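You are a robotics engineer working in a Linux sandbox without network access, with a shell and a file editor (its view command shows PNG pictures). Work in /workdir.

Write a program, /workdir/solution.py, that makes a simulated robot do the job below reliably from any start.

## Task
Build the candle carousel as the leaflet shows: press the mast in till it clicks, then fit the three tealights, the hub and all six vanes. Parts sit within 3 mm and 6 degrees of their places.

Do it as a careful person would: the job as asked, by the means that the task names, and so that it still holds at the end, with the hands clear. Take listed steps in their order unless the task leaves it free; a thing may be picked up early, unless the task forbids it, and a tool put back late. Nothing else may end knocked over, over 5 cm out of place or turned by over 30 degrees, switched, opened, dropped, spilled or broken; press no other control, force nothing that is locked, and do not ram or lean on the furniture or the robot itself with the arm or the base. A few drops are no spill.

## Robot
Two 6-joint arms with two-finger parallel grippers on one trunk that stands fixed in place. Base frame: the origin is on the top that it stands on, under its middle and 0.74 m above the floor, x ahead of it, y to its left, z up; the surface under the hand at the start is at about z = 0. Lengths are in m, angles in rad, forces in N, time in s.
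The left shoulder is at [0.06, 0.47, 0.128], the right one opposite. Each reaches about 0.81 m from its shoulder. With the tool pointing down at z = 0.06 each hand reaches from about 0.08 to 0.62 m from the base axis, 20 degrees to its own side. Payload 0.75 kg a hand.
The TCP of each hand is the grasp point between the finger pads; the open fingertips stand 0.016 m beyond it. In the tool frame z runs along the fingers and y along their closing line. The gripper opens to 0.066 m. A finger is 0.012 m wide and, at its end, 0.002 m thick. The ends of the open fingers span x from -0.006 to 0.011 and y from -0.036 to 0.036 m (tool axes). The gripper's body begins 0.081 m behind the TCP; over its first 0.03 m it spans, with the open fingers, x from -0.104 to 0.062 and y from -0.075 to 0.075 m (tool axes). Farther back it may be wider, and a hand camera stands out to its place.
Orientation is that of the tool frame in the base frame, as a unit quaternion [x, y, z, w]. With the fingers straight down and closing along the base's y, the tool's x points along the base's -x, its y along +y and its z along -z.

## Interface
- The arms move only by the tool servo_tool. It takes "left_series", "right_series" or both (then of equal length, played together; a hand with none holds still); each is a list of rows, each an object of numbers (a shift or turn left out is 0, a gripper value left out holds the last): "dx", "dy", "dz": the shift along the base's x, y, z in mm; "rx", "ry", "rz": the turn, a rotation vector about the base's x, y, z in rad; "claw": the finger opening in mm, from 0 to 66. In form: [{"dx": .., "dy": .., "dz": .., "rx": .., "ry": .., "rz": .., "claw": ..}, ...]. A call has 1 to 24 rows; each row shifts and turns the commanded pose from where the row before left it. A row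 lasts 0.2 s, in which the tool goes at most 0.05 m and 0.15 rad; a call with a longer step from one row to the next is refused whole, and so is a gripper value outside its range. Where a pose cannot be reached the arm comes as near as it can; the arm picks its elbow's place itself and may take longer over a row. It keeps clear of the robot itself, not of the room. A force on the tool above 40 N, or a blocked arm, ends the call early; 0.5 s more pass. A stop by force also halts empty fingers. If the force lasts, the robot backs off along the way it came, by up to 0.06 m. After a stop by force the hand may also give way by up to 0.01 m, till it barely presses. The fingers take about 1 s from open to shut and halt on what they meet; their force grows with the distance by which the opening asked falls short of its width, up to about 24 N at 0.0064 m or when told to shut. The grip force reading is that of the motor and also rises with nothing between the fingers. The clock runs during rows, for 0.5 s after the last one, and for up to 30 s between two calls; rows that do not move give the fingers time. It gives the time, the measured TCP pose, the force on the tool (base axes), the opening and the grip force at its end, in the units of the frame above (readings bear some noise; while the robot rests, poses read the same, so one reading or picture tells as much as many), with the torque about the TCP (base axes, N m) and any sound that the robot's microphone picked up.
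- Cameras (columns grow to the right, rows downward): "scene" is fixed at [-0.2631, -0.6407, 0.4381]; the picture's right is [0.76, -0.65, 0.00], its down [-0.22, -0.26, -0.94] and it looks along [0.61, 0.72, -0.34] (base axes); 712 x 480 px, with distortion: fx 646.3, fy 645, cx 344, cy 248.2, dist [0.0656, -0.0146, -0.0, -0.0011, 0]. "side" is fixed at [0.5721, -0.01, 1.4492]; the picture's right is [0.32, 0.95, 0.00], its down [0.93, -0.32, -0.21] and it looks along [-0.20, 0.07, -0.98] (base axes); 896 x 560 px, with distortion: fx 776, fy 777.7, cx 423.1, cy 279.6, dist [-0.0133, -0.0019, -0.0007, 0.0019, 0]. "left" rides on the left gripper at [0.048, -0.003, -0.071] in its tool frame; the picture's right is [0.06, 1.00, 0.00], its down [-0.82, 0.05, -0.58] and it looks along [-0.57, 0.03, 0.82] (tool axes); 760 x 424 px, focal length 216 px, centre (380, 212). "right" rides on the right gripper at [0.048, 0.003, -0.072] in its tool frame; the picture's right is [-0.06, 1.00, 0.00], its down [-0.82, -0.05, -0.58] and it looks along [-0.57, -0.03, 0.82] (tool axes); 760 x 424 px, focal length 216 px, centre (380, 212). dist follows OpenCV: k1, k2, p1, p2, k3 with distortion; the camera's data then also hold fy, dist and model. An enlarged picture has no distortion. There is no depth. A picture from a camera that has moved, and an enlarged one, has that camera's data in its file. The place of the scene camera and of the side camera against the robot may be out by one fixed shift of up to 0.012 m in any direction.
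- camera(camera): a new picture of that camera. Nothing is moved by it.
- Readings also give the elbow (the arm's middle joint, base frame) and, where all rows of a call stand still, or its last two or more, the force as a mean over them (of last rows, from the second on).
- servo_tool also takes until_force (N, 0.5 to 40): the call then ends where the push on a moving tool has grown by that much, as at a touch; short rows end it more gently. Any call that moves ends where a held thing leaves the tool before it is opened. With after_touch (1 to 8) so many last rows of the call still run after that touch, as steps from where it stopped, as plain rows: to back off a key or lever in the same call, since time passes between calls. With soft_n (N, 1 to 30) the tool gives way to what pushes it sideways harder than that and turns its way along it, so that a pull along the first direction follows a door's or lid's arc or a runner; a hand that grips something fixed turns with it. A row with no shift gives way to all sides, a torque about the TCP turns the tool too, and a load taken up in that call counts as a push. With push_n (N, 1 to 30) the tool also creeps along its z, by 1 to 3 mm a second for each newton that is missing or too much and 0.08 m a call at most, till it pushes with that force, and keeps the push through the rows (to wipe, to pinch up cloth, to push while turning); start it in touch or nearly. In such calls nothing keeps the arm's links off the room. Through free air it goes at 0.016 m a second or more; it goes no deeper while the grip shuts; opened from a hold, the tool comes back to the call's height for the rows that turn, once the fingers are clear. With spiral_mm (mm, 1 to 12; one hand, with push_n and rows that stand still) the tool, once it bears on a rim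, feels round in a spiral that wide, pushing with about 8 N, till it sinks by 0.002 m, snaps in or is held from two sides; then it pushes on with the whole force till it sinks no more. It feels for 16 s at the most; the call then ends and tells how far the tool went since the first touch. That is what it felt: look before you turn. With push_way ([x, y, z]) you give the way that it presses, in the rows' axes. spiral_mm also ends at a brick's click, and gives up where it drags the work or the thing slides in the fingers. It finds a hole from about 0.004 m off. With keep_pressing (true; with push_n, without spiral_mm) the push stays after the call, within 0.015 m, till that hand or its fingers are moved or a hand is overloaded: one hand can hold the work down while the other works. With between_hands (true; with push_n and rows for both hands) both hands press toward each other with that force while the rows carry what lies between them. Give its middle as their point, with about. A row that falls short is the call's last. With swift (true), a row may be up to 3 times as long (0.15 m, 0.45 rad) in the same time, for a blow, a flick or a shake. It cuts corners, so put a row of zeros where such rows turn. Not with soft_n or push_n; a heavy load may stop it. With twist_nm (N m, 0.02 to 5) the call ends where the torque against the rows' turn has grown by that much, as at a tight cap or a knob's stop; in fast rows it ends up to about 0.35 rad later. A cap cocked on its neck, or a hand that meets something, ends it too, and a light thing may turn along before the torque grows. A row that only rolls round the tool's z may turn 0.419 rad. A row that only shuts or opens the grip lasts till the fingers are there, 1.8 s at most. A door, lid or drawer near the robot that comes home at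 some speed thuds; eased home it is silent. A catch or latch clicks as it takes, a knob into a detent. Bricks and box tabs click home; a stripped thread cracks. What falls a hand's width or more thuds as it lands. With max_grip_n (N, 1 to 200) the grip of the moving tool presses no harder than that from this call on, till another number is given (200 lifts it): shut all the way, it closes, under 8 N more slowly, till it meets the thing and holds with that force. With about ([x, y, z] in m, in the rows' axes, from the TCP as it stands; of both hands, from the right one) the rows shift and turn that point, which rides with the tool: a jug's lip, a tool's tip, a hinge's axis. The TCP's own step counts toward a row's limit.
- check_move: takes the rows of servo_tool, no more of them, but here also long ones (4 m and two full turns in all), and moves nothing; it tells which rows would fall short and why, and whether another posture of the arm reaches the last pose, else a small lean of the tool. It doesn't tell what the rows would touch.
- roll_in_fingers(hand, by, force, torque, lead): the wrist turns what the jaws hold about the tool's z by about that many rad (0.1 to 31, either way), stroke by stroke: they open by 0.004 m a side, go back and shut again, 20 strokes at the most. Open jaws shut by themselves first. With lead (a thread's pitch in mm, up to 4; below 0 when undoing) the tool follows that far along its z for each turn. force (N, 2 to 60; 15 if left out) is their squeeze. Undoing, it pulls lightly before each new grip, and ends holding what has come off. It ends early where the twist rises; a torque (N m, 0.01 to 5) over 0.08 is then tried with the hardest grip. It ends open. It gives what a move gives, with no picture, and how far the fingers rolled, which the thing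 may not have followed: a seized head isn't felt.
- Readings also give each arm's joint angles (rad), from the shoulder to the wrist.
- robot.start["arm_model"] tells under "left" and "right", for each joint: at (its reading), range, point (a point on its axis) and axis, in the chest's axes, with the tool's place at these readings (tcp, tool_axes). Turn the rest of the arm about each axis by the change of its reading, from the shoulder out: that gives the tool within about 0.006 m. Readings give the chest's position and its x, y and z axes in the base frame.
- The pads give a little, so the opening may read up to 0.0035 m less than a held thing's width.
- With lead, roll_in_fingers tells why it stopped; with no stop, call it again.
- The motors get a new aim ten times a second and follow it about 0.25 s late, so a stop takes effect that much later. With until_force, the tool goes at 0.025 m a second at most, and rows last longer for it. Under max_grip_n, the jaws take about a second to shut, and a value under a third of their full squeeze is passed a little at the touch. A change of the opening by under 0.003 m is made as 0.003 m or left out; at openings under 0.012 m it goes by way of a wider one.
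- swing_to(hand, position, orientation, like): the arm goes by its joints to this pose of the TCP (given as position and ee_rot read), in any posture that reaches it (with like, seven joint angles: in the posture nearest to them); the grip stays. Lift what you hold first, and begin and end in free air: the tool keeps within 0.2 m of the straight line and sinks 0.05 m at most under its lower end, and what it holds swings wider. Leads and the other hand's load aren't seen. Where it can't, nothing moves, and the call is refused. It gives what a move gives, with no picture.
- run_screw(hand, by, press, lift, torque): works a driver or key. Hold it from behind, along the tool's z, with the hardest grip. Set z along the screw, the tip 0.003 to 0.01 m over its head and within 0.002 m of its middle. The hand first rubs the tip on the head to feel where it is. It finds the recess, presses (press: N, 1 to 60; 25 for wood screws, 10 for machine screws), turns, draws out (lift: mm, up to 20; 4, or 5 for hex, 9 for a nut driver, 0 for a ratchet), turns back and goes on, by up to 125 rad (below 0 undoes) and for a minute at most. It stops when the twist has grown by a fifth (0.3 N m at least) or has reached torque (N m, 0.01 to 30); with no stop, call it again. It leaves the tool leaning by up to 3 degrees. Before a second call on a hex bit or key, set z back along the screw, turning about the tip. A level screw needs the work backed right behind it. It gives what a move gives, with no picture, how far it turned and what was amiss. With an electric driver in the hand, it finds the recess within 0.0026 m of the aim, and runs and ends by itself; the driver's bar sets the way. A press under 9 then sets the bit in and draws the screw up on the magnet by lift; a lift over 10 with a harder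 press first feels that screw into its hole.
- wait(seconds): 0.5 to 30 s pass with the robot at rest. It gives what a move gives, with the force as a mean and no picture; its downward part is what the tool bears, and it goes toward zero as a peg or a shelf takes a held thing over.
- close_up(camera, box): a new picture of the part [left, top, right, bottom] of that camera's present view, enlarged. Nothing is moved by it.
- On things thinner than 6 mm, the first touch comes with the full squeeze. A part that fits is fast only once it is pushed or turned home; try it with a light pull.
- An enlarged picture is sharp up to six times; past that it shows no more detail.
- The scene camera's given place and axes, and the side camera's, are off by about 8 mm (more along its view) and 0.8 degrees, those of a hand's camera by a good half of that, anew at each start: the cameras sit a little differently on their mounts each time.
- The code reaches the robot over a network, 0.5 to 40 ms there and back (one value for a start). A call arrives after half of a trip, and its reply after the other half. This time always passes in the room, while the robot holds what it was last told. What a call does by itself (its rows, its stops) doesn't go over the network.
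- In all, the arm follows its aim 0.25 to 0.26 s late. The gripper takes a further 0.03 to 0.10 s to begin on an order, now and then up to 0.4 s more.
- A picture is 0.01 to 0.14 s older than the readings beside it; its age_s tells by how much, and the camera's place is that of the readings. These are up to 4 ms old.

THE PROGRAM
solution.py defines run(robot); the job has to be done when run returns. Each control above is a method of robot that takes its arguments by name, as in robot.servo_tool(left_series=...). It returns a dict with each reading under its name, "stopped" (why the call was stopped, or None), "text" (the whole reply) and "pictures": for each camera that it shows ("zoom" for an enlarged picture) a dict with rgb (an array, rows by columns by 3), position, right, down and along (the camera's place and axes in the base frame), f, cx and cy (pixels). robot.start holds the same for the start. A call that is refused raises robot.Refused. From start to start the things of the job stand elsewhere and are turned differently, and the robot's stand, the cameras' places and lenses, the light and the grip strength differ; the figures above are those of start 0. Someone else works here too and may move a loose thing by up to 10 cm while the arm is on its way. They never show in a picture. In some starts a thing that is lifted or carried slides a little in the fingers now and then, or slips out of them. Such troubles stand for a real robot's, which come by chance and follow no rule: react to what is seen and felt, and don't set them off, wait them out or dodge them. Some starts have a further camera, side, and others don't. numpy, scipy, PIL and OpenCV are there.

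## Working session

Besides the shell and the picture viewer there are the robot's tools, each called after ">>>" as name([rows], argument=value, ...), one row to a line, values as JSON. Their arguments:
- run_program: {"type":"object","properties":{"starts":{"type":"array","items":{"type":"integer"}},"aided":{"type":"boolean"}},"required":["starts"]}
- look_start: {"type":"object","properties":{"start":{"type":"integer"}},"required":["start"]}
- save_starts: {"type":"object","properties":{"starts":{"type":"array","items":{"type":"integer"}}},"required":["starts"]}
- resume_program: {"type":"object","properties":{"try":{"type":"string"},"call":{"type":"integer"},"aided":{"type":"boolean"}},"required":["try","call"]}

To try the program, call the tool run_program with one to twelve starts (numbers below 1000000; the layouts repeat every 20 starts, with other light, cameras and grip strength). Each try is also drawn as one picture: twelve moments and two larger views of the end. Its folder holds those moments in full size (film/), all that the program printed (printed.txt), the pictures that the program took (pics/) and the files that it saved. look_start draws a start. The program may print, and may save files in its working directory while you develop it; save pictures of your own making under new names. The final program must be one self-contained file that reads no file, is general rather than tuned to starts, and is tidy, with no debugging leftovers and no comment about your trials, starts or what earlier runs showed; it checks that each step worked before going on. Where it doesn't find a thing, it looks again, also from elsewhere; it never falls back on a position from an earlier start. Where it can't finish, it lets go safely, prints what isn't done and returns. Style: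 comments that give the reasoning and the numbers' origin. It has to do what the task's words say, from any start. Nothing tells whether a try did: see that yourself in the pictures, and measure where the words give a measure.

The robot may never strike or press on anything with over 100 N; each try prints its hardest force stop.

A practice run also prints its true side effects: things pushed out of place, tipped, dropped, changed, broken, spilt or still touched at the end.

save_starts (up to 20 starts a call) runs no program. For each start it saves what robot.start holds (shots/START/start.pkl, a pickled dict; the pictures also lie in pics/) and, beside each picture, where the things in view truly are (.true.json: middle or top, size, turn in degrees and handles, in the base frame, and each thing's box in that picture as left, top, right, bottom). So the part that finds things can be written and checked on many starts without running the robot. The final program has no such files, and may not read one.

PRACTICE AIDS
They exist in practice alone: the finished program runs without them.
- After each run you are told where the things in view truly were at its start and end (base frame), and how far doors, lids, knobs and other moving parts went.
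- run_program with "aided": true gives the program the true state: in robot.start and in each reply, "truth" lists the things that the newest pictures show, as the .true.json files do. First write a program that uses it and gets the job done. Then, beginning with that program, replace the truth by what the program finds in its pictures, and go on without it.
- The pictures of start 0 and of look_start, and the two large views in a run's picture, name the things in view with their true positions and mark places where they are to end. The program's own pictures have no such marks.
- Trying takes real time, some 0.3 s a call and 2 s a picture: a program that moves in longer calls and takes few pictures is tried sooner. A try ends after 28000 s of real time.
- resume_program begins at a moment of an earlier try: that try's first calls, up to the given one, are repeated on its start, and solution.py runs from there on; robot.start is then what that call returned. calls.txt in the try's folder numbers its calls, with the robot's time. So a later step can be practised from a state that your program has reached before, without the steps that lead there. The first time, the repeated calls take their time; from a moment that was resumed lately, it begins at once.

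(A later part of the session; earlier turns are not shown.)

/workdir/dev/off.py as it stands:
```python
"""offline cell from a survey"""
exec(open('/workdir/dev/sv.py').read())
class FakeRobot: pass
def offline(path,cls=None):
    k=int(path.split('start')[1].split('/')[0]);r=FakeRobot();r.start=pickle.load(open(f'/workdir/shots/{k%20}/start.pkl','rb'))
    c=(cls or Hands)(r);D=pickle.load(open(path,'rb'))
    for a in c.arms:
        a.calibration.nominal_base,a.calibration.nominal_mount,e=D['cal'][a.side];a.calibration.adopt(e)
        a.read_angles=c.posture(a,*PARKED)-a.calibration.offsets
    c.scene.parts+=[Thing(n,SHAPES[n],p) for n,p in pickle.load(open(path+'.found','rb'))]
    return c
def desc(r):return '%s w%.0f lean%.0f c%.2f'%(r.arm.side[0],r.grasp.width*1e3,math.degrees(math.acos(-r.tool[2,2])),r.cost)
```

```bash
cd /workdir; cat src/g_finding.py; sed -n 1,60p src/c_vision.py
```

```text
# --------------------------------------------------------------------------
# Finding loose parts, however they lie
# --------------------------------------------------------------------------

# The colour that gives a part away, the middle of that colour on it, and the least vote that a real one gets.
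LOOKS = {"vane": (PINK, apply(PETAL, [0.035, 0, 0]), 0.3), "hub": (WOOD, 0.012 * Z, 0.25),
         "mast": (WOOD, 0.06 * Z, 0.2), "tealight": (RED, 0.01 * Z, 0.2)}


def silhouettes(view, things, margin):
    """A mask of where some things show in a view, grown by `margin` pixels."""
    mask = np.zeros(view.size[::-1], np.uint8)
    for thing in things:
        for solid in thing.shape.opaque:
            pixels, depth = view.project(apply(thing.pose, solid.corners))
            if depth.min() > 0.003:
                outline = cv2.convexHull(np.clip(pixels, -2e4, 2e4).round().astype(np.int32))
                cv2.fillConvexPoly(mask, outline, 1)
    return cv2.dilate(mask, np.ones((2 * margin + 1,) * 2, np.uint8)).astype(np.float32)


class Votes:
    """For each small cube over the table: how much it looks pink, wooden or red from all sides.

    A view votes +1 where it sees the colour and -1 where it sees the bare
    board or table through the cube, so only the parts themselves stay positive.
    """

    CELL = 0.0025
    CHANNEL = {PINK: 0, WOOD: 1, BRASS: 1, GREY: 1, RED: 2, WICK: 2}

    def __init__(self, views, scene, known, low=(-0.42, -0.58), high=(0.2, 0.58, 0.065)):
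        self.origin = np.r_[low, -2 * self.CELL]
        nx, ny, nz = self.size = np.ceil((high - self.origin) / self.CELL).astype(int)
        self.cubes = np.zeros((nz, ny, nx, 4), np.float32)
        for view in views:
            self.add(view, scene, known)
        self.cubes /= self.cubes[..., 3:] + 0.3     # a cube that few views show stays near 0
        # The fourth channel now takes the distance from what a part can rest on.
        points = np.stack(np.meshgrid(np.arange(nx), np.arange(ny), [0]), -1)[:, :, 0] * self.CELL + self.origin
        blocks = [(np.abs(points[..., :2] - s.centre[:2]) - np.ptp(s.corners, axis=0)[:2] / 2).max(-1)
                  for s in BLOCKS.solids]
        holes = [(np.abs(points[..., :2] - np.array(at) * MM)).max(-1) for at in HOLDERS + [STAND]]
        blocks = np.maximum(np.min(blocks, axis=0), 6 * MM - np.min(holes, axis=0))
        for layer in self.cubes:
            layer[..., 3] = np.minimum(scene.floor_gap(points), np.maximum(blocks, points[..., 2] - HOLDER_TOP * MM))
            layer[leaflet_gap(points) < -0.01, :3] = 0      # the parts printed on it are none
            points[..., 2] += self.CELL
        for thing in known:
            (x, y, z), distance = self.around(thing, 5)
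            self.cubes[z, y, x, 3] = np.minimum(self.cubes[z, y, x, 3], distance)

    def around(self, thing, margin):
        """The indices of the cubes in a box round a thing, and their distances from it."""
        corners = (apply(thing.pose, thing.shape.corners) - self.origin) / self.CELL
        low, high = np.maximum(corners.min(0) - margin, 0), np.minimum(corners.max(0) + margin + 1, self.size)
        index = np.stack(np.meshgrid(*map(np.arange, low.astype(int), high.astype(int))), -1).reshape(-1, 3)
        return index.T, thing.shape.distance(apply(inverse(thing.pose), index * self.CELL + self.origin))

    def add(self, view, scene, known):
        rays = view.rays(np.stack(np.meshgrid(*map(np.arange, view.size)), -1))
        # Near, steep views count most. Level ones not at all, which also drops what lies behind the camera.
        weight = np.minimum(0.25 * np.maximum(-rays[..., 2], 0) / view.pose[2, 3], 1) ** 2 * (rays[..., 2] < -0.3)
        weight *= 1 - silhouettes(view, view.blockers, 2)
        unexplained = 1 - silhouettes(view, [scene.blocks] + known, 1)
        bare = np.maximum(view.mask(TEAL), view.mask(WHITE)) * (1 - silhouettes(view, [scene.base], 1))
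        votes = [view.mask(colour) * unexplained - bare for colour in (PINK, WOOD, RED)]
        votes[0] += view.mask(PINK) * (1 - unexplained) * (1 - silhouettes(view, known, 1))
        votes = (np.dstack(votes + [np.full_like(bare, 255)]) * weight[..., None] / 255).astype(np.float32)
        lens = np.array([[view.f, 0, view.middle[0]], [0, view.f, view.middle[1]], [0, 0, 1]])
        to_pixels = lens @ inverse(view.pose)[:3] @ frame(self.CELL * np.eye(3), self.origin)
        for k, layer in enumerate(self.cubes):
            plane = np.c_[to_pixels[:, :2], to_pixels[:, 2:] @ [k, 1]]
            layer += cv2.warpPerspective(votes, plane, layer.shape[1::-1], flags=cv2.INTER_LINEAR | cv2.WARP_INVERSE_MAP)
        view.forget()

    def at(self, points):
        index = np.clip(np.rint((points - self.origin) / self.CELL).astype(int), 0, self.size - 1)
        return self.cubes[index[..., 2], index[..., 1], index[..., 0]]

    def score(self, shape, poses):
        """Mean vote over a shape's skin, less what it sinks into its support or floats above it."""
        points, _, colours = shape.skin(6, True)
        channels = np.array([self.CHANNEL[c] for c in colours])
        shares = 1 / (np.bincount(channels)[channels] * len(set(channels)))
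        cubes = self.at(points @ np.swapaxes(poses[:, :3, :3], 1, 2) + poses[:, None, :3, 3])
        gap = cubes[..., 3].min(1)
        return cubes[:, np.arange(len(points)), channels] @ shares - 0.04 * np.maximum(np.abs(gap) / MM - 2.5, 0)

    def peaks(self, colour, count):
        """The middles of the strongest patches of a colour."""
        positive = np.maximum(self.cubes[..., self.CHANNEL[colour]] - 0.15, 0) * (self.cubes[..., 3] > 0)
        plan, found = cv2.GaussianBlur(positive.sum(0), (0, 0), 3), []
        for _ in range(count):
            y, x = np.unravel_index(np.argmax(plan), plan.shape)
            if plan[y, x] < 0.05:
                break
            column = positive[:, max(y - 3, 0):y + 4, max(x - 3, 0):x + 4].sum((1, 2)) + 1e-6
            found.append(np.array([x, y, column @ np.arange(len(column)) / column.sum()]) * self.CELL + self.origin)
            cv2.circle(plan, (int(x), int(y)), 11, 0, -1)
        return found

    def erase(self, thing):
        """Take back the votes that a found thing accounts for."""
        index, distance = self.around(thing, 3)
        x, y, z = index[:, distance < 3 * MM]
        self.cubes[z, y, x, :3] = np.minimum(self.cubes[z, y, x, :3], 0)

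    def poses(self, shape, middle, peak, upright):
        """The best few, distinct poses of a shape whose coloured `middle` is near a peak."""
        rng = np.random.default_rng(0)
        count = 3000
        # Half the guesses lie any way at all, the others about level.
        any_way = np.arange(count)[:, None] % 2 * (not upright)
        lean = rng.normal(size=(count, 3)) * [0.15, 0.15, 0] + any_way * rng.uniform(-math.pi, math.pi, (count, 3)) * X
        spin = rng.uniform(-math.pi, math.pi, (2, count))
        R = about(2, spin[0]) @ Rotation.from_rotvec(lean).as_matrix() @ about(2, spin[1] * (shape is not VANE))
        places = peak + rng.normal(size=(count, 3)) * 4 * MM

        def scored(R, places):
            poses = np.tile(np.eye(4), (len(R), 1, 1))
            poses[:, :3, :3], poses[:, :3, 3] = R, places - R @ middle
            return poses, self.score(shape, poses) - upright * np.maximum(0.95 - R[:, 2, 2], 0) * 5

        best = np.argsort(-scored(R, places)[1])[:40]
        for size, families in zip(np.geomspace(1, 0.15, 10), (40, 40, 30, 30, 20, 20, 14, 14, 14, 14)):
            best = np.repeat(best[:families], 24)
            steps = rng.normal(size=(len(best), 6)) * size * (np.arange(len(best)) % 24 > 0)[:, None]
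            R = Rotation.from_rotvec(0.13 * steps[:, 3:]).as_matrix() @ R[best]
            places = places[best] + 2.5 * MM * steps[:, :3]
            poses, scores = scored(R, places)
            best = scores.reshape(-1, 24).argmax(1) + 24 * np.arange(families)
            best = best[np.argsort(-scores[best])]
        distinct = []
        for k in best[scores[best] > scores[best[0]] - 0.12]:
            if all(pose_change(shape, poses[k], other)[1] > 15 * DEG for other in distinct):
                distinct.append(poses[k])
        return distinct[:4], scores[best[0]]


def pose_change(shape, a, b):
    """How far a shape moves, and how far it turns, leaving out turns that make no difference."""
    distance = np.linalg.norm(apply(a, shape.datum) - apply(b, shape.datum))
    if shape in (HUB, MAST):
        return distance, math.acos(np.clip(a[:3, 2] @ b[:3, 2], -1, 1))
    return distance, apart(a, b)[1]


def settled(shape, pose, margin=0.0):
    """A part stood on its flat foot where it is: on the board (grown by a margin), on the table, or aslant on both."""
    middle, upright = apply(pose, shape.centre), level(pose)[:3, :3]
    skin, pose = shape.skin(1.5)[0], level(pose)
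    for _ in range(3):
        ground = apply(pose, skin[skin[:, 2] < 0.1 * MM])
        ground[:, 2] = BOARD_TOP * np.all(np.abs(ground[:, :2]) < BOARD_HALF + margin, axis=1)
        # It comes to rest on that face of the ground's hull which lies under its middle.
        faces = ConvexHull(np.vstack([ground, middle - Z])).equations
        faces = faces[faces[:, 2] > 0.5]
        heights = (shape.centre[2] - faces[:, :2] @ middle[:2] - faces[:, 3]) / faces[:, 2]
        R = swing(Z, faces[np.argmin(heights), :3]) @ upright
        pose = frame(R, np.r_[middle[:2], heights.min()] - R @ shape.centre)
    return pose


def standing_poses(shape, rough):
    """The ways in which a part may stand at some rough poses."""
    # The votes can't tell where the hub's slots are, nor surely which bulge of a heart is its point,
    # nor whether a foot that is within 3 mm of the board's edge rests on it.
    rough, spins = (rough[:1], (0, 15, 30, 45)) if shape is HUB else (rough[:3], (0, 120, 240))
    poses = []
    for pose, spin, margin in itertools.product(rough, spins, (0, -3 * MM, 3 * MM)):
        pose = settled(shape, pose @ turn(Z, spin * DEG), margin)
        if all(apart(pose, other)[1] > 6 * DEG for other in poses):
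            poses.append(pose)
    return poses


def best_views(views, thing, others, count):
    """The views that show most of a thing."""
    points = apply(thing.pose, thing.shape.outposts())

    def worth(view):
        pixels, depth = view.project(points)
        seen = view.inside(pixels, depth)
        return view.unhidden(points[seen], others).sum() * view.f / np.linalg.norm(points[0] - view.pose[:3, 3])

    worths = np.array([worth(view) for view in views])
    return [views[k] for k in np.argsort(-worths)[:count] if worths[k] > 0.25 * worths.max()]


def best_fit(name, poses, upright, views, votes, others):
    """Of some rough poses, the one that fits the pictures' edges best: (fit, thing)."""
    shape, belief, ranked = SHAPES[name], prior(3 * MM, 0.15), []
    for pose in standing_poses(shape, poses) if upright else poses:
        if upright:
            height, lean = (1 * MM, 2 * DEG) if tilt(pose) > DEG else (0.3 * MM, 0.5 * DEG)
            belief = prior([3 * MM, 3 * MM, height], [lean, lean, 0.15])
        thing = Thing(name, shape, pose)
        pairs = [(view, thing) for view in best_views(views, thing, others, 5)]
        fit = fit_edges(pairs, [thing], others, (4, 3, 2, 1.5), belief)
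        thing.information = fit.information + belief
        ranked.append((fit.agreement + votes.score(shape, thing.pose[None])[0], fit, thing))
    log(name, np.array([r[0] for r in ranked]), "share %.2f" % max(ranked, key=lambda r: r[0])[1].share, thing.pose[:3, 3] / MM)
    return max(ranked, key=lambda entry: entry[0])[1:]


def find_parts(views, scene, wanted, known, **region):
    """Things of the wanted {name: count} that the views show beside the known ones, and places worth a closer look."""
    votes, found = Votes(views, scene, known, **region), []
    # Tealights and the hub look much alike any way up; they are sought fallen only if none stands.
    for name, upright in (("tealight", True), ("vane", False), ("hub", True), ("mast", False), ("hub", False),
                          ("tealight", False)):
        shape, (colour, middle, least) = SHAPES[name], LOOKS[name]
        count = wanted.get(name, 0) - sum(thing.name == name for thing in found)
        peaks = votes.peaks(colour, 2 * count + 2) if count else []
        guesses = [(*votes.poses(shape, middle, peak, upright), peak) for peak in peaks]
        for _ in range(3 * len(guesses)):
            if not count or not guesses:
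                break
            poses, score, peak = guesses.pop(np.argmax([guess[1] for guess in guesses]))
            if score < least:
                break
            # A part found meanwhile may have taken this guess's votes.
            if votes.score(shape, poses[0][None])[0] < score - 0.05:
                guesses.append((*votes.poses(shape, middle, peak, upright), peak))
                continue
            fit, thing = best_fit(name, poses, upright, views, votes, scene.fixed + known + found)
            if fit.share > shape.least_share:
                found.append(thing)
                votes.erase(thing)
                count -= 1
    colours = {LOOKS[name][0] for name, count in wanted.items() if count > sum(thing.name == name for thing in found)}
    return found, [peak for colour in colours for peak in votes.peaks(colour, 2)]
# --------------------------------------------------------------------------
# Pictures: colours, and fitting shapes to the edges that a picture shows
# --------------------------------------------------------------------------

def ramp(value, low, high):
    return np.clip((value - low) / (high - low), 0, 1)


def chroma(rgb):
    """log(R/G) and log(B/G), which hardly change with brightness; +8 tames the grain in shadows."""
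    logs = np.log(rgb + np.float32(8))
    return logs[..., 0] - logs[..., 1], logs[..., 2] - logs[..., 1]


def likeness(colour, rgb, cast):
    """How much pixels look like a material, from 0 to 1.

    In chroma() the board lies at (-0.33, 0), petals near (0.42, 0.15), wood
    near (0.27, -0.38), brass near (0.23, -0.9) and wax near (1.2, 0.27).
    """
    a, b = chroma(rgb)
    a, b = a - cast[0], b - cast[1]
    bright = np.maximum(np.maximum(rgb[..., 0], rgb[..., 1]), rgb[..., 2])
    if colour == TEAL:
        return ramp(-a, 0.10, 0.20) * ramp(-np.abs(b), -0.3, -0.2) * ramp(bright, 20, 35)
    if colour == PINK:
        return ramp(a, 0.05, 0.16) * ramp(b - 0.12 * a, 0.0, 0.045) * ramp(-a, -0.9, -0.7) * ramp(bright, 25, 45)
    if colour == WOOD:
        return ramp(-b, 0.13, 0.24) * ramp(a, -0.03, 0.08) * ramp(bright, 25, 45)
    if colour == BRASS:
        return 0.15 + 0.85 * ramp(-b, 0.2, 0.55)      # its edges mirror what is around
    if colour == CLEAR:
        return ramp(a, -0.22, -0.08) * np.maximum(ramp(a, 0.1, 0.3), ramp(-bright, -170, -130))
    if colour == WICK:
        return ramp(-a, -0.6, -0.35)
    if colour == RED:
        return ramp(a, 0.55, 0.85) * ramp(b, -0.2, -0.05)
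    grey = ramp(-np.hypot(a, b), -0.24, -0.14)
    if colour == BLACK:
        return ramp(-np.hypot(a, b), -0.35, -0.22) * ramp(-bright, -105, -75) * ramp(a, -0.2, -0.1)
    return grey * ramp(bright, 50, 90) if colour == WHITE else grey


def colour_cast(rgb):
    """The camera's colour cast, from how the board departs from its usual colour."""
    pixels = rgb[::3, ::3].reshape(-1, 3).astype(np.float32)
    a, b = chroma(pixels)
    teal = (a < -0.17) & (np.abs(b) < 0.25) & (pixels[:, 1] > 60)
    return (np.median(a[teal]) + 0.33, np.median(b[teal])) if teal.sum() > 300 else None


class Thing:
    def __init__(self, name, shape, pose):
        self.name, self.shape, self.pose = name, shape, pose
        self.information = prior(2 * MM, 2 * DEG)
        self.seat = None        # once it is in its place
        self.doubtful = False   # in its place, but not seen to be quite home
        self.shunned = set()    # grasps that have failed on it where it lies

    @property
```

```bash
cd /workdir; sed -n 60,269p src/c_vision.py; cat dev/mock.py dev/mk.sh dev/tr.sh
```

```text
    @property
    def middle(self):
        return apply(self.pose, self.shape.centre)


def unhidden(eye, points, things, colour=None):
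    """Which world points no thing (of this colour) hides from the eye."""
    seen = np.ones(len(points), bool)
    # Stop a little short, or what a thing rests on would hide the edges that touch it.
    points = points + 1.5 * MM * unit(eye - points)
    rays = points - eye
    square = stack_dot(rays, rays)
    for thing in things:
        centre = apply(thing.pose, thing.shape.centre) - eye
        t = np.clip(rays @ centre / square, 0, 1)
        near = seen & (t * t * square - 2 * t * (rays @ centre) + centre @ centre < thing.shape.radius ** 2)
        if near.any():
            back = inverse(thing.pose)
            seen[near] = ~thing.shape.hides(apply(back, eye), apply(back, points[near]), colour)
    return seen


class View:
    """A picture, with the pose of its camera (x right, y down, z along the view)."""

    def __init__(self, picture, pose, cast):
        self.rgb = np.ascontiguousarray(picture["rgb"], np.uint8)
        self.f, self.middle = float(picture["f"]), np.array([picture["cx"], picture["cy"]], float) - 0.5
        self.size = np.array(self.rgb.shape[1::-1])
        self.pose, self.cast = pose, cast
        self.blockers = []      # the robot's own parts, where they stood when this was taken
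        self.masks = {}
        self._smooth = None

    @property
    def smooth(self):
        if self._smooth is None:
            self._smooth = cv2.GaussianBlur(self.rgb, (0, 0), 0.6)
        return self._smooth

    def project(self, points):
        local = (np.asarray(points) - self.pose[:3, 3]) @ self.pose[:3, :3]
        depth = local[..., 2]
        return self.f * local[..., :2] / np.maximum(depth, 1e-4)[..., None] + self.middle, depth

    def inside(self, pixels, depth, margin=2):
        return (depth > 0.01) & np.all((pixels > margin) & (pixels < self.size - 1 - margin), axis=-1)

    def rays(self, pixels):
        flat = (np.asarray(pixels, float) - self.middle) / self.f
        return unit(np.concatenate([flat, np.ones(flat.shape[:-1] + (1,))], -1) @ self.pose[:3, :3].T)

    def on_plane(self, pixels, z):
        rays = self.rays(pixels)
        return self.pose[:3, 3] + rays * ((z - self.pose[2, 3]) / np.minimum(rays[..., 2], -1e-3))[..., None]

    def mask(self, colour):
        if colour not in self.masks:
            like = likeness(colour, self.smooth.astype(np.float32), self.cast)
            self.masks[colour] = (like * 255).astype(np.uint8)
        return self.masks[colour]

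    def sample(self, pixels):
        grid = np.asarray(pixels, np.float32)
        return cv2.remap(self.smooth, grid[..., 0], grid[..., 1], cv2.INTER_LINEAR,
                         borderMode=cv2.BORDER_REPLICATE).astype(np.float32)

    def unhidden(self, points, things):
        return unhidden(self.pose[:3, 3], points, list(things) + self.blockers)

    def forget(self):
        """Free the memory that can be worked out again."""
        self.masks, self._smooth = {}, None


def visible_edges(view, thing, others, limit=450):
    """Edge points of a thing that should show: world points, pixels, outward picture normals, ..."""
    shape, R = thing.shape, thing.pose[:3, :3]
    to_eye = unit(apply(inverse(thing.pose), view.pose[:3, 3]) - shape.points)
    face1, face2 = stack_dot(to_eye, shape.normal1), stack_dot(to_eye, shape.normal2)
    outline = face1 * face2 < 0
    # A fold counts only where both faces show some width.
    index = np.flatnonzero(outline | (shape.fold & (np.minimum(face1, face2) > 0.2)))
    points = apply(thing.pose, shape.points[index])
    pixels, depth = view.project(points)
    keep = view.inside(pixels, depth)
    keep[keep] = view.unhidden(apply(thing.pose, shape.probes[index[keep]]), [thing] + list(others))
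    keep = np.flatnonzero(keep)
    if len(keep) > limit:
        keep = keep[np.linspace(0, len(keep) - 1, limit).astype(int)]
    index, points, pixels, depth = index[keep], points[keep], pixels[keep], depth[keep]
    along = view.project(points + 0.1 * MM * shape.along[index] @ R.T)[0] - pixels
    normals = unit(np.c_[along[:, 1], -along[:, 0]])
    out = view.project(points + 0.1 * MM * (shape.normal1[index] + shape.normal2[index]) @ R.T)[0] - pixels
    normals *= np.where(stack_dot(normals, out) < 0, -1, 1)[:, None]
    # In front of its own colour an outline is as faint as a fold; a stronger edge near it would be the wrong one.
    outline = outline[index]
    for colour in (WOOD, PINK):
        k = np.flatnonzero(outline & (shape.colour[index] == colour) & ~shape.in_hole[index])
        behind = view.pose[:3, 3] + view.rays(pixels[k] + 2 * normals[k]) * (1.3 * depth[k, None] + 0.05)
        outline[k] = unhidden(view.pose[:3, 3], behind, [thing] + list(others), colour)
    return points, pixels, normals, depth, index, outline


def match_edges(view, thing, others, reach):
    """Look across every visible model edge, up to `reach` (m), for the real one."""
    points, pixels, normals, depth, index, outline = visible_edges(view, thing, others)
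    if len(points) < 3:
        return None
    shape = thing.shape
    span = np.clip(reach * view.f / depth, 2.0, 60.0)
    steps = np.arange(-int(span.max()) - 4, int(span.max()) + 5)
    across = pixels[:, None] + steps[None, :, None] * normals[:, None]
    sideways = np.c_[-normals[:, 1], normals[:, 0]][:, None]
    rgb = (view.sample(across - sideways) + view.sample(across) + view.sample(across + sideways)) / 3
    step = np.linalg.norm(rgb[:, 2:] - rgb[:, :-2], axis=2) / 2
    like = np.empty(rgb.shape[:2], np.float32)
    colours = shape.colour[index]
    for colour in np.unique(colours):
        like[colours == colour] = likeness(colour, rgb[colours == colour], view.cast)
    # Columns from here on stand for steps[3:-3].
    before, here, after = step[:, 1:-3], step[:, 2:-2], step[:, 3:-1]
    inner, outer = (like[:, :-6] + like[:, 1:-5]) / 2, (like[:, 5:-1] + like[:, 6:]) / 2
    brightness = rgb.sum(2)
    darker = brightness[:, 5:-1] < brightness[:, 1:-5]
    plausible = np.where(outline[:, None], (0.04 + inner) * (1.25 - outer), 0.3 * inner * outer)
    # A hole shows its shaded wall, or else what lies under it.
    plausible = np.where(shape.in_hole[index, None], inner * np.maximum(darker, 1 - outer), plausible)
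    # The fingers' own outline is no edge of anything behind them.
    if BLACK not in colours:
        black = likeness(BLACK, rgb, view.cast) * ramp(-brightness, -170, -120)
        plausible *= np.where(shape.in_hole[index, None], 1, 1 - 0.9 * black[:, 6:])
    strength = here / (here + 5) * plausible * (here >= before) * (here > after) * (here > 1.5)
    offsets = steps[3:-3]
    nearness = np.exp(-(offsets / span[:, None]) ** 2) * (np.abs(offsets) <= span[:, None])
    rows, best = np.arange(len(points)), np.argmax(strength * nearness, axis=1)
    b, h, a = before[rows, best], here[rows, best], after[rows, best]
    offset = offsets[best] + np.clip((a - b) / (2 * np.maximum(2 * h - a - b, 1e-3)), -0.5, 0.5)
    weight = np.clip(strength[rows, best] * 1.5, 0, 1) * (nearness[rows, best] > 0)
    return dict(view=view, thing=thing, local=shape.points[index], normals=normals, weight=weight, span=span,
                goal=stack_dot(normals, pixels) + offset, outline=outline, in_hole=shape.in_hole[index],
                colours=colours, depth=depth)


def edge_rows(match, pivot):
    """Misfit (px) of matched edges, and its change with a small motion of the thing about a pivot."""
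    view, normals = match["view"], match["normals"]
    points = apply(match["thing"].pose, match["local"])
    pixels, depth = view.project(points)
    flat = (pixels - view.middle) / view.f
    slope = np.c_[normals, -stack_dot(normals, flat)] @ view.pose[:3, :3].T * (view.f / depth)[:, None]
    return match["goal"] - stack_dot(normals, pixels), np.c_[slope, np.cross(points - pivot, slope)]


class Fit:
    """The outcome of a fit: the share of the outline found, how many of its points should show, the certainty."""

    def __init__(self, share=0.0, count=0, information=None, matches=()):
        self.share, self.count, self.matches = share, count, matches
        self.agreement = np.mean(np.concatenate([m["good"] * m["weight"] for m in matches])) if matches else 0.0
        self.information = np.zeros((6, 6)) if information is None else information

    def doubt(self):
        """Standard deviation of the place (m) and the turn (rad), in their worst directions."""
        spread = np.linalg.inv(self.information + np.diag([1e2] * 3 + [1.0] * 3))
        return tuple(math.sqrt(np.linalg.eigvalsh(spread[s, s])[-1]) for s in (slice(0, 3), slice(3, 6)))


def prior(place, angle):
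    """Information matrix of a belief with these standard deviations (one number, or one per axis)."""
    return np.diag(1 / np.r_[np.broadcast_to(place, 3), np.broadcast_to(angle, 3)] ** 2)


def fit_edges(pairs, movers, scene, reaches, belief, expected=None):
    """Move `movers` (things, or views) as one body till the (view, thing) pairs agree.

    `reaches` are the search widths (mm) of the rounds. `belief` is the
    information that the first mover has the `expected` pose (or its present one).
    """
    lead = movers[0]
    expected = lead.pose.copy() if expected is None else expected
    sign = -1 if isinstance(lead, View) else 1
    matches, information = [], np.zeros((6, 6))
    for reach in reaches:
        matches = [match_edges(view, thing, [t for t in scene if t is not thing], reach * MM) for view, thing in pairs]
        matches = [m for m in matches if m]
        if not matches:
            return Fit()
        for narrowing in (1.0, 0.7, 0.5):
            information, pull = np.zeros((6, 6)), np.zeros(6)
            for m in matches:
                misfit, jacobian = edge_rows(m, lead.pose[:3, 3])
                width = np.maximum(m["span"] * narrowing, 1.3)
                # An edge is found to about a third of a pixel, and neighbouring
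                # points err alike, so that about six of them count as one.
                variance = 6 * (0.35 ** 2 + (m["thing"].shape.fuzz * m["view"].f / m["depth"]) ** 2)
                weight = m["weight"] * np.clip(1 - (misfit / width) ** 2, 0, 1) ** 2 / variance
                information += jacobian.T @ (jacobian * weight[:, None])
                pull += sign * jacobian.T @ (weight * misfit)
            step = np.linalg.solve(information + belief, pull + belief @ difference(lead.pose, expected))
            pivot = lead.pose[:3, 3]
            motion = frame(rot(step[3:]), pivot + step[:3]) @ shift(*-pivot)
            for mover in movers:
                mover.pose = motion @ mover.pose
    found = count = 0
    for m in matches:
        tolerance = np.maximum(1.0, 0.45 * MM * m["view"].f / m["depth"])
        m["good"] = (np.abs(edge_rows(m, lead.pose[:3, 3])[0]) < tolerance) & (m["weight"] > 0.1)
        found, count = found + m["good"][m["outline"]].sum(), count + m["outline"].sum()
    return Fit(found / max(count, 1), count, information, matches)
"""logic/planner test: perfect arms and eyes. python3 dev/mock.py path... [-v]"""
exec(open('/workdir/dev/off.py').read())
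exec(open('/workdir/dev/xlib.py').read())
MAXT=2
VERB='-v' in sys.argv
EV=collections.Counter()
def log(*a):
    if a[0]=='TROUBLE':
        EV['trouble']+=1;print('  T:',[l.split(', in ')[-1] for l in a[1].split('\n') if ', in ' in l],a[1].strip().split('\n')[-1])
        if EV['trouble']>=MAXT:raise KeyError('troubles')
    elif VERB and a[0] in('PLAN','DELIVER','drag'):print(*a)
    if a[0]=='drag':EV['drag']+=1
    if a[0]=='DELIVER' and a[2] and 'MEET' in a[2]:EV['meet']+=1
    if a[0]=='DELIVER' and a[2] and 'on board' in a[2]:EV['board']+=1
def keep(*a,**k):pass
rng=np.random.default_rng(1)
def follow(s,path,opening=None,rest=1):
    EV['rows']+=len(path)+rest+2.5
    s.read_angles=path[-1]-s.calibration.offsets;s.command=s.read_angles
    if opening is not None:s.opening=opening
    if s.held:s.held.pose=s.pose@s.grip
def send(s,c,opening=None):
    EV['rows']+=5
    if opening is not None:s.opening=opening
def call(s,m,**k):s.snapped=True;EV['rows']+=5
Arm.follow,Arm.send,Arm.anchor,Arm.call=follow,send,lambda s:None,call
FakeRobot.wait=FakeRobot.servo_tool=None
class MJ(Job):
    def look(s,arm,at=None,radius=0):
        v=Dummy();v.arm=arm;v.pose=arm.pose@arm.calibration.mount;EV['pics']+=1;return v
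    def refit(s,t,views,belief,slack=None,riders=()):return True
    def sight_rotor(s,arm,view=None):s.scene.reseat();EV['pics']+=2;return 0
    def shut(s,arm,w):arm.opening=w-.001;arm.reply={arm.side+'_contact_force':0};return True
    def take(s,reach,t):
        Job.take(s,reach,t);a=reach.arm
        a.grip=moved(a.grip,rng.normal(size=6)*[.0008,0,.001,.01,.025,.015]);t.pose=a.pose@a.grip
    def in_view(s,a,t):return True
    def search(s):raise KeyError('search')
def load(p):
    if p.endswith('survey.pkl') and 'state_' not in p:return offline(p,MJ)
    r=FakeRobot();r.start={};r.Refused=KeyError;c=restore(r,p,MJ);return c
if __name__=='__main__':
  for p in [a for a in sys.argv[1:] if a[0]!='-']:
    c=load(p);EV.clear();t0=time.process_time()
    for a in c.arms:a.command=a.read_angles;a.reply={a.side+'_contact_force':0}
    watchdog(400)
    try:c.assemble()
    except KeyError as e:print(repr(e))
    print(p,{n:len(c.scene.seated(n)) for n in KIT},dict(EV),'sim~%.0f cpu %.0f'%(EV['rows']*.2,time.process_time()-t0),flush=True)
#!/bin/bash
# run the mock on two CPUs
A=();B=();i=0;for p in "$@";do if ((i++%2));then A+=($p);else B+=($p);fi;done
timeout 560 python3 dev/mock.py ${A[@]} > /tmp/a.txt 2>&1 &
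timeout 560 python3 dev/mock.py ${B[@]} > /tmp/b.txt 2>&1; wait; cat /tmp/a.txt /tmp/b.txt | cut -c1-220 | tail -50
#!/bin/bash
# troubles per run
for d in "$@"; do echo "== $d $(cat $d/printed.txt | head -3 | tr '\n' ' ') $(tail -1 $d/log.txt | cut -c1-24)"; grep -aE "(Trouble|Lost|Error|Timeout): |TEXT|absent|cut short" $d/log.txt | grep -av "heard: snap" | cut -c1-170 | uniq -c | head -14; done
```

```bash
cd /workdir; n=$(grep -an "thud" runs/025_start54/log.txt | head -1 | cut -d: -f1); sed -n "$((n-32)),$((n+30))p" runs/025_start54/log.txt | grep -av '^  File\|^    ' | cut -c1-200; sed -n 385,402p runs/025_start54/calls.txt
```

```text
 348   567 STATE vane5 call 348
 348   567 PLAN vane [ -63.04 -366.66   14.71] r w16 lean7 c1.47 -> MEET(r w16 lean52 c0.83) l w2 lean-1 c0.74 on hub yaw -43 spin 0
 350   576 refit vane share 0.92 222 [-0.49  0.54 -0.83 -0.22  0.71 -0.16]
 350   576    view 81 ERR [-0.1  0.9 -1.3] yaw -0.3 tilt 60.9/61 true [ -63. -367.   15.] 99
 354   580 at grasp [0.53 0.33 1.45]
 355   582 shut on 15.1 of 16.1 33.1
 358   584 refit vane share 0.95 160 [ 0.01 -0.23 -0.13  1.01 -0.83 -0.1 ]
 358   584    view 82 ERR [-0.3  0.3 -0.7] yaw -0.2 tilt 62.1/63 true [ -61. -365.   52.] 99
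 358   584 DELIVER vane r w16 lean-1 c0.00 -> MEET(r w16 lean52 c0.83) l w2 lean-1 c0.69 on hub yaw -43 spin 0
 364   608 refit vane share 0.97 240 [ 0.32  0.26  0.73 -0.4  -0.53 -0.28]
 364   608    view 83 ERR [1.  0.7 0.4] yaw 0.1 tilt 41.4/42 true [-166.  291.  136.] 63
 369   614 at grasp [-0.48 -0.15  0.87]
 370   615 shut on 0.9 of 1.7 32.7
 374   618 refit vane share 0.89 208 [ 0.07 -0.46  0.14 -0.02  0.4  -0.11]
 374   618    view 84 ERR [1.5 0.9 0.1] yaw -0.3 tilt 41.2/42 true [-167.  290.  137.] 63
 374   618 DELIVER vane l w2 lean-1 c0.00 -> MEET(l w2 lean37 c0.70) r w9 lean16 c0.56 on hub yaw -43 spin 0
 379   640 refit vane share 0.97 220 [-0.04 -0.66 -0.06  0.01 -0.36 -0.33]
 379   640    view 85 ERR [ 0.9  0.3 -0.5] yaw -0.1 tilt 52.6/53 true [-31. 289.  78.] 68
 383   645 at grasp [0.   0.38 0.49]
 384   646 shut on 7.8 of 8.9 33.0
 388   649 refit vane share 0.79 182 [ 0.21  0.47 -0.04  0.26 -0.08 -0.05]
 388   649    view 86 ERR [0.6 0.8 0. ] yaw -0.2 tilt 53.0/53 true [-30. 289.  78.] 68
 388   649 DELIVER vane r w9 lean-1 c0.00 -> r w9 lean17 c0.43 on hub yaw -43 spin 0
 390   657 refit vane share 0.94 100 [-1.21  0.74 -4.03  4.14  4.28 -0.09]
 390   657    view 87 ERR [ 1.2 -1.1 -2.3] yaw 0.6 tilt 7.3/9 true [ 31. -40. 180.] -43
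 390   657 rotor 0.88 -0
 390   657 refit hub share 0.97 72 [ 0.19  0.1  -0.17 -1.36 -1.07 -0.01]
 390   657    view 88 ERR [-0.1  0.5 -0.2] yaw 0.3 tilt 1.7/1 true [-10.   0. 161.] 17
 391   659 lowered to 17 [-0.13  0.19  0.72] [ 0.04 -0.01  0.01] [0.0, 0.3, -2.8]
 392   660 lowered to 7 [-0.33 -0.18  2.88] [ 0.09 -0.14 -0.24] [6.1, 5.9, 4.7]
 393   662 lowered to -3 [ 2.89 -1.27  9.35] [ 0.78 -0.3  -0.46] [-0.1, -2.7, 10.9]
 394   664 lowered to -7 [ 7.8  -3.68  5.36] [ 0.71 -0.74 -0.82] [3.6, -1.8, 13.3]
 395   665 TEXT heard: thud
 398   667 rotor 0.87 5
 398   667 refit hub share 1.00 126 [ 0.17 -0.13 -0.24 -0.96 -1.02  0.06]
 398   667    view 89 ERR [-0.1  0.2 -0.2] yaw -0.5 tilt 1.4/1 true [-10.   0. 161.] 23
 400   669 rotor 0.88 -0
 400   669 refit hub share 1.00 126 [ 0.21  0.1  -0.19 -0.88 -1.03  0.13]
 400   669    view 90 ERR [-0.1  0.4 -0.2] yaw -0.6 tilt 1.4/1 true [-10.   0. 161.] 23
 401   669 rotor 0.65 -0
 401   669 refit hub share 0.95 94 [ 0.22  0.1  -0.27 -0.9  -1.09  0.08]
 401   669    view 91 ERR [-0.1  0.4 -0.3] yaw -0.5 tilt 1.4/1 true [-10.   0. 161.] 23
 401   669 refit vane share 0.08 152 [ 0.74  0.35 -0.02 -7.98 -4.97  3.24]
 401   669    view 92 ERR [56.8 23.8  0.8] yaw 59.5 tilt 0.1/2 true [-18. -61. 162.] -97
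 401   669 off seat vane [0. 0.] [ 0.  0.  0. -0.  0.  0.]
 403   675 rotor 0.82 0
 403   675 refit hub share 0.87 107 [-0.32  0.63 -0.52 -0.69 -0.7  -0.31]
 403   675    view 93 ERR [-0.5  0.8 -0.5] yaw -0.5 tilt 1.0/1 true [-10.   0. 161.] 23
 403   675 refit vane share 0.01 149 [-0.32 -0.48  0.02  0.59 -0.92  0.76]
 403   675    view 94 ERR [ -7.6 -60.7   0.1] yaw -60.5 tilt 0.5/2 true [ 46.  24. 162.] 23
 403   675 off seat vane [0. 0.] [ 0. -0.  0.  0.  0.  0.]
 403   675 TROUBLE Traceback (most recent call last):
<run_path>.Lost: the vane is not where it was

 403   675 STATE vane5 call 403
385 646.9 s servo_tool
386 648.0 s servo_tool
387 649.2 s servo_tool
388 649.2 s close_up
389 657.1 s servo_tool
390 657.1 s close_up
391 658.6 s servo_tool
392 660.1 s servo_tool
393 661.9 s servo_tool
394 663.6 s servo_tool
395 664.9 s servo_tool
396 666.1 s servo_tool
397 667.2 s servo_tool
398 667.2 s close_up
399 669.0 s wait
400 669.0 s close_up
401 669.2 s close_up
402 674.9 s servo_tool
```

```bash
cd /workdir; n=$(grep -an "fingers missed" runs/025_start57/log.txt | head -1 | cut -d: -f1); sed -n "$((n-26)),$((n+50))p" runs/025_start57/log.txt | grep -av '^    [~^a-z]' | cut -c1-200; dev/tr.sh runs/025_start57
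```

```text
 215   336 lowered to 17 [-0.43 -0.25  1.24] [ 0.18  0.67 -0.  ] [-0.2, 1.3, -2.7]
 216   338 lowered to 7 [-0.12  0.9   1.2 ] [0.67 0.45 0.39] [2.6, 7.5, 2.3]
 217   339 lowered to -3 [ 0.15 -0.17  2.04] [0.57 0.22 0.08] [-1.2, -1.5, 2.9]
 221   343 rotor 0.91 1
 221   343 refit hub share 0.99 173 [ 0.24  0.38 -0.57  1.93 -1.21  0.09]
 221   343    view 46 ERR [-0.1 -0.2 -0.6] yaw -0.2 tilt 2.3/2 true [-10.   0. 161.] 89
 222   343 rotor 0.85 -0
 222   343 refit hub share 0.98 171 [ 0.34  0.36 -0.76  1.84 -1.27  0.17]
 222   343    view 47 ERR [-0.  -0.2 -0.8] yaw -0.2 tilt 2.2/2 true [-10.   0. 161.] 89
 222   343 refit vane share 0.93 103 [ 0.19 -0.05 -0.17  0.27 -0.93 -0.32]
 222   343    view 48 ERR [-0.   0.2 -1.2] yaw -0.5 tilt 4.5/5 true [-64. -30. 159.] -151
 222   343 off seat vane [0.26 1.02] [ 0.19 -0.05 -0.17  0.27 -0.93 -0.32]
 222   343 STATE vane2 call 222
 222   343 PLAN vane [-210.84   20.07    1.94] l w14 lean18 c2.14 -> MEET(l w14 lean71 c0.77) r w2 lean-1 c0.76 on hub yaw 89 spin 0
 227   368 refit vane share 0.55 277 [-0.91  0.06 -0.12 -0.22  0.11 -0.28]
 227   368    view 49 ERR [ 1.5  3.3 -9.5] yaw -3.8 tilt 18.1/159 true [-213.   17.   11.] 154
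 230   371 at grasp [-0.18  0.49  0.01]
 231   372 shut on 7.8 of 14.4 32.5
 234   376 TROUBLE Traceback (most recent call last):
  File "solution.py", line 2570, in fetch
  File "solution.py", line 2278, in pick
  File "solution.py", line 2263, in take
<run_path>.Trouble: the fingers missed the vane

 234   376 STATE vane2 call 234
 234   376 PLAN vane [  63.91 -267.33   29.22] r w9 lean0 c0.42 -> r w9 lean2 c0.68 on hub yaw 149 spin 0
 236   379 refit vane share 0.98 246 [-0.45  0.08 -0.48  0.23  0.16  0.41]
 236   379    view 50 ERR [-0.6  0.  -1.6] yaw 0.4 tilt 0.2/0 true [  64. -267.   30.] 17
 238   382 at grasp [ 0.47  0.63 -0.02]
 239   383 shut on 7.8 of 8.9 33.1
 242   385 refit vane share 0.95 170 [ 0.22  0.07 -0.49  0.63 -0.94  0.28]
 242   385    view 51 ERR [-0.4 -0.5 -1.1] yaw -0.4 tilt 1.4/1 true [  64. -264.   66.] 18
 242   385 DELIVER vane r w9 lean-1 c0.00 -> r w9 lean3 c0.53 on hub yaw 149 spin 0
 246   401 refit vane share 0.72 117 [-0.06  0.03 -0.05 -0.06 -0.22 -0.24]
 246   401    view 52 ERR [-0.7 -0.3 -1.1] yaw -0.3 tilt 1.4/2 true [-65.  32. 194.] 149
 246   401 rotor 0.94 -0
 246   401 refit hub share 0.98 108 [ 0.27  0.1  -0.8   1.7  -1.18 -0.1 ]
 246   401    view 53 ERR [-0.1 -0.4 -0.8] yaw -0.3 tilt 2.1/2 true [-10.   0. 161.] 89
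 250   405 lowered to 17 [0.05 0.52 0.98] [-0.17 -0.54  0.07] [4.6, 10.7, 4.0]
 251   407 lowered to 7 [-0.02  0.76 -3.26] [-0.38 -0.39  0.29] [6.6, 12.2, 3.2]
 252   408 lowered to -3 [0.56 0.86 1.74] [-0.08 -0.6   0.36] [6.2, 12.3, 4.3]
 256   412 rotor 0.96 -2
 256   412 refit hub share 0.99 163 [ 0.55 -0.11 -0.63  0.21 -2.14  0.01]
 256   412    view 54 ERR [-0.1 -0.2 -0.6] yaw 0.1 tilt 2.2/2 true [-10.   0. 161.] 87
 257   412 rotor 0.87 0
 257   412 refit hub share 0.95 116 [ 0.59 -0.1  -0.79  0.29 -2.09 -0.05]
 257   412    view 55 ERR [-0.  -0.2 -0.8] yaw 0.0 tilt 2.1/2 true [-10.   0. 161.] 87
 257   412 refit vane share 0.94 212 [ 0.09 -0.18  0.39 -0.91 -1.04 -0.01]
 257   412    view 56 ERR [ 0.3  0.2 -0.6] yaw 0.0 tilt 4.6/5 true [-62.  33. 159.] 147
 257   412 off seat vane [0.44 1.39] [ 0.09 -0.18  0.39 -0.91 -1.04 -0.01]
 257   412 STATE vane3 call 257
 257   412 PLAN vane [-124.92 -315.37   18.78] r w2 lean51 c0.41 -> MEET(r w2 lean26 c0.84) l w9 lean16 c0.56 on hub yaw 87 spin 0
 260   422 refit vane share 0.84 261 [ 0.51  1.36 -1.49  1.14  0.65  0.65]
 260   422    view 57 ERR [-0.4  0.7 -0.9] yaw -0.1 tilt 79.7/80 true [-124. -315.   19.] 142
 263   426 at grasp [1.07 0.09 0.73]
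 264   427 shut on 0.8 of 1.7 32.9
 267   429 refit vane share 0.86 145 [-0.69  0.39  0.3   0.36 -0.06 -0.34]
 267   429    view 58 ERR [-1.4  1.7 -0.9] yaw -0.7 tilt 80.0/81 true [-123. -315.   56.] 142
 267   429 DELIVER vane r w2 lean-1 c0.00 -> MEET(r w2 lean26 c0.84) l w9 lean16 c0.56 on hub yaw 87 spin 0
 271   447 refit vane share 0.91 201 [-1.3  -0.49 -0.4  -0.32  0.42 -0.21]
 271   447    view 59 ERR [-0.7 -1.2 -0.4] yaw -0.9 tilt 87.0/87 true [-109.  135.  133.] -13
 273   450 at grasp [ 0.25 -0.05 -0.31]
 274   451 shut on 7.8 of 8.9 32.6
 278   455 refit vane share 0.79 197 [-0.17 -0.32 -0.16  0.08  0.11  0.19]
 278   455    view 60 ERR [-1.1 -1.  -0.8] yaw -0.4 tilt 87.1/87 true [-107.  134.  133.] -13
 278   455 DELIVER vane l w9 lean-1 c0.00 -> l w9 lean17 c0.39 on hub yaw 87 spin 0
 283   471 refit vane share 0.92 127 [ 0.05  0.05  0.12 -0.03  0.32  0.3 ]
 283   471    view 61 ERR [ 0.5  0.1 -0.9] yaw -0.6 tilt 2.2/2 true [ -5.  61. 196.] 88
 283   471 rotor 0.68 -0
 283   471 refit hub share 0.91 80 [ 0.48 -0.47 -0.49  0.46 -1.21 -0.14]
 283   471    view 62 ERR [ 0.1 -0.6 -0.5] yaw -0.1 tilt 1.3/2 true [-10.   0. 161.] 87
 284   474 lowered to 17 [ 0.35 -0.27  0.13] [-0.08 -0.18  0.34] [0.8, -1.3, 2.6]
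== runs/025_start57   379   646 real 1147.784
      1 <run_path>.Trouble: the fingers missed the vane
      2 <run_path>.Lost: the vane is not where it was
```

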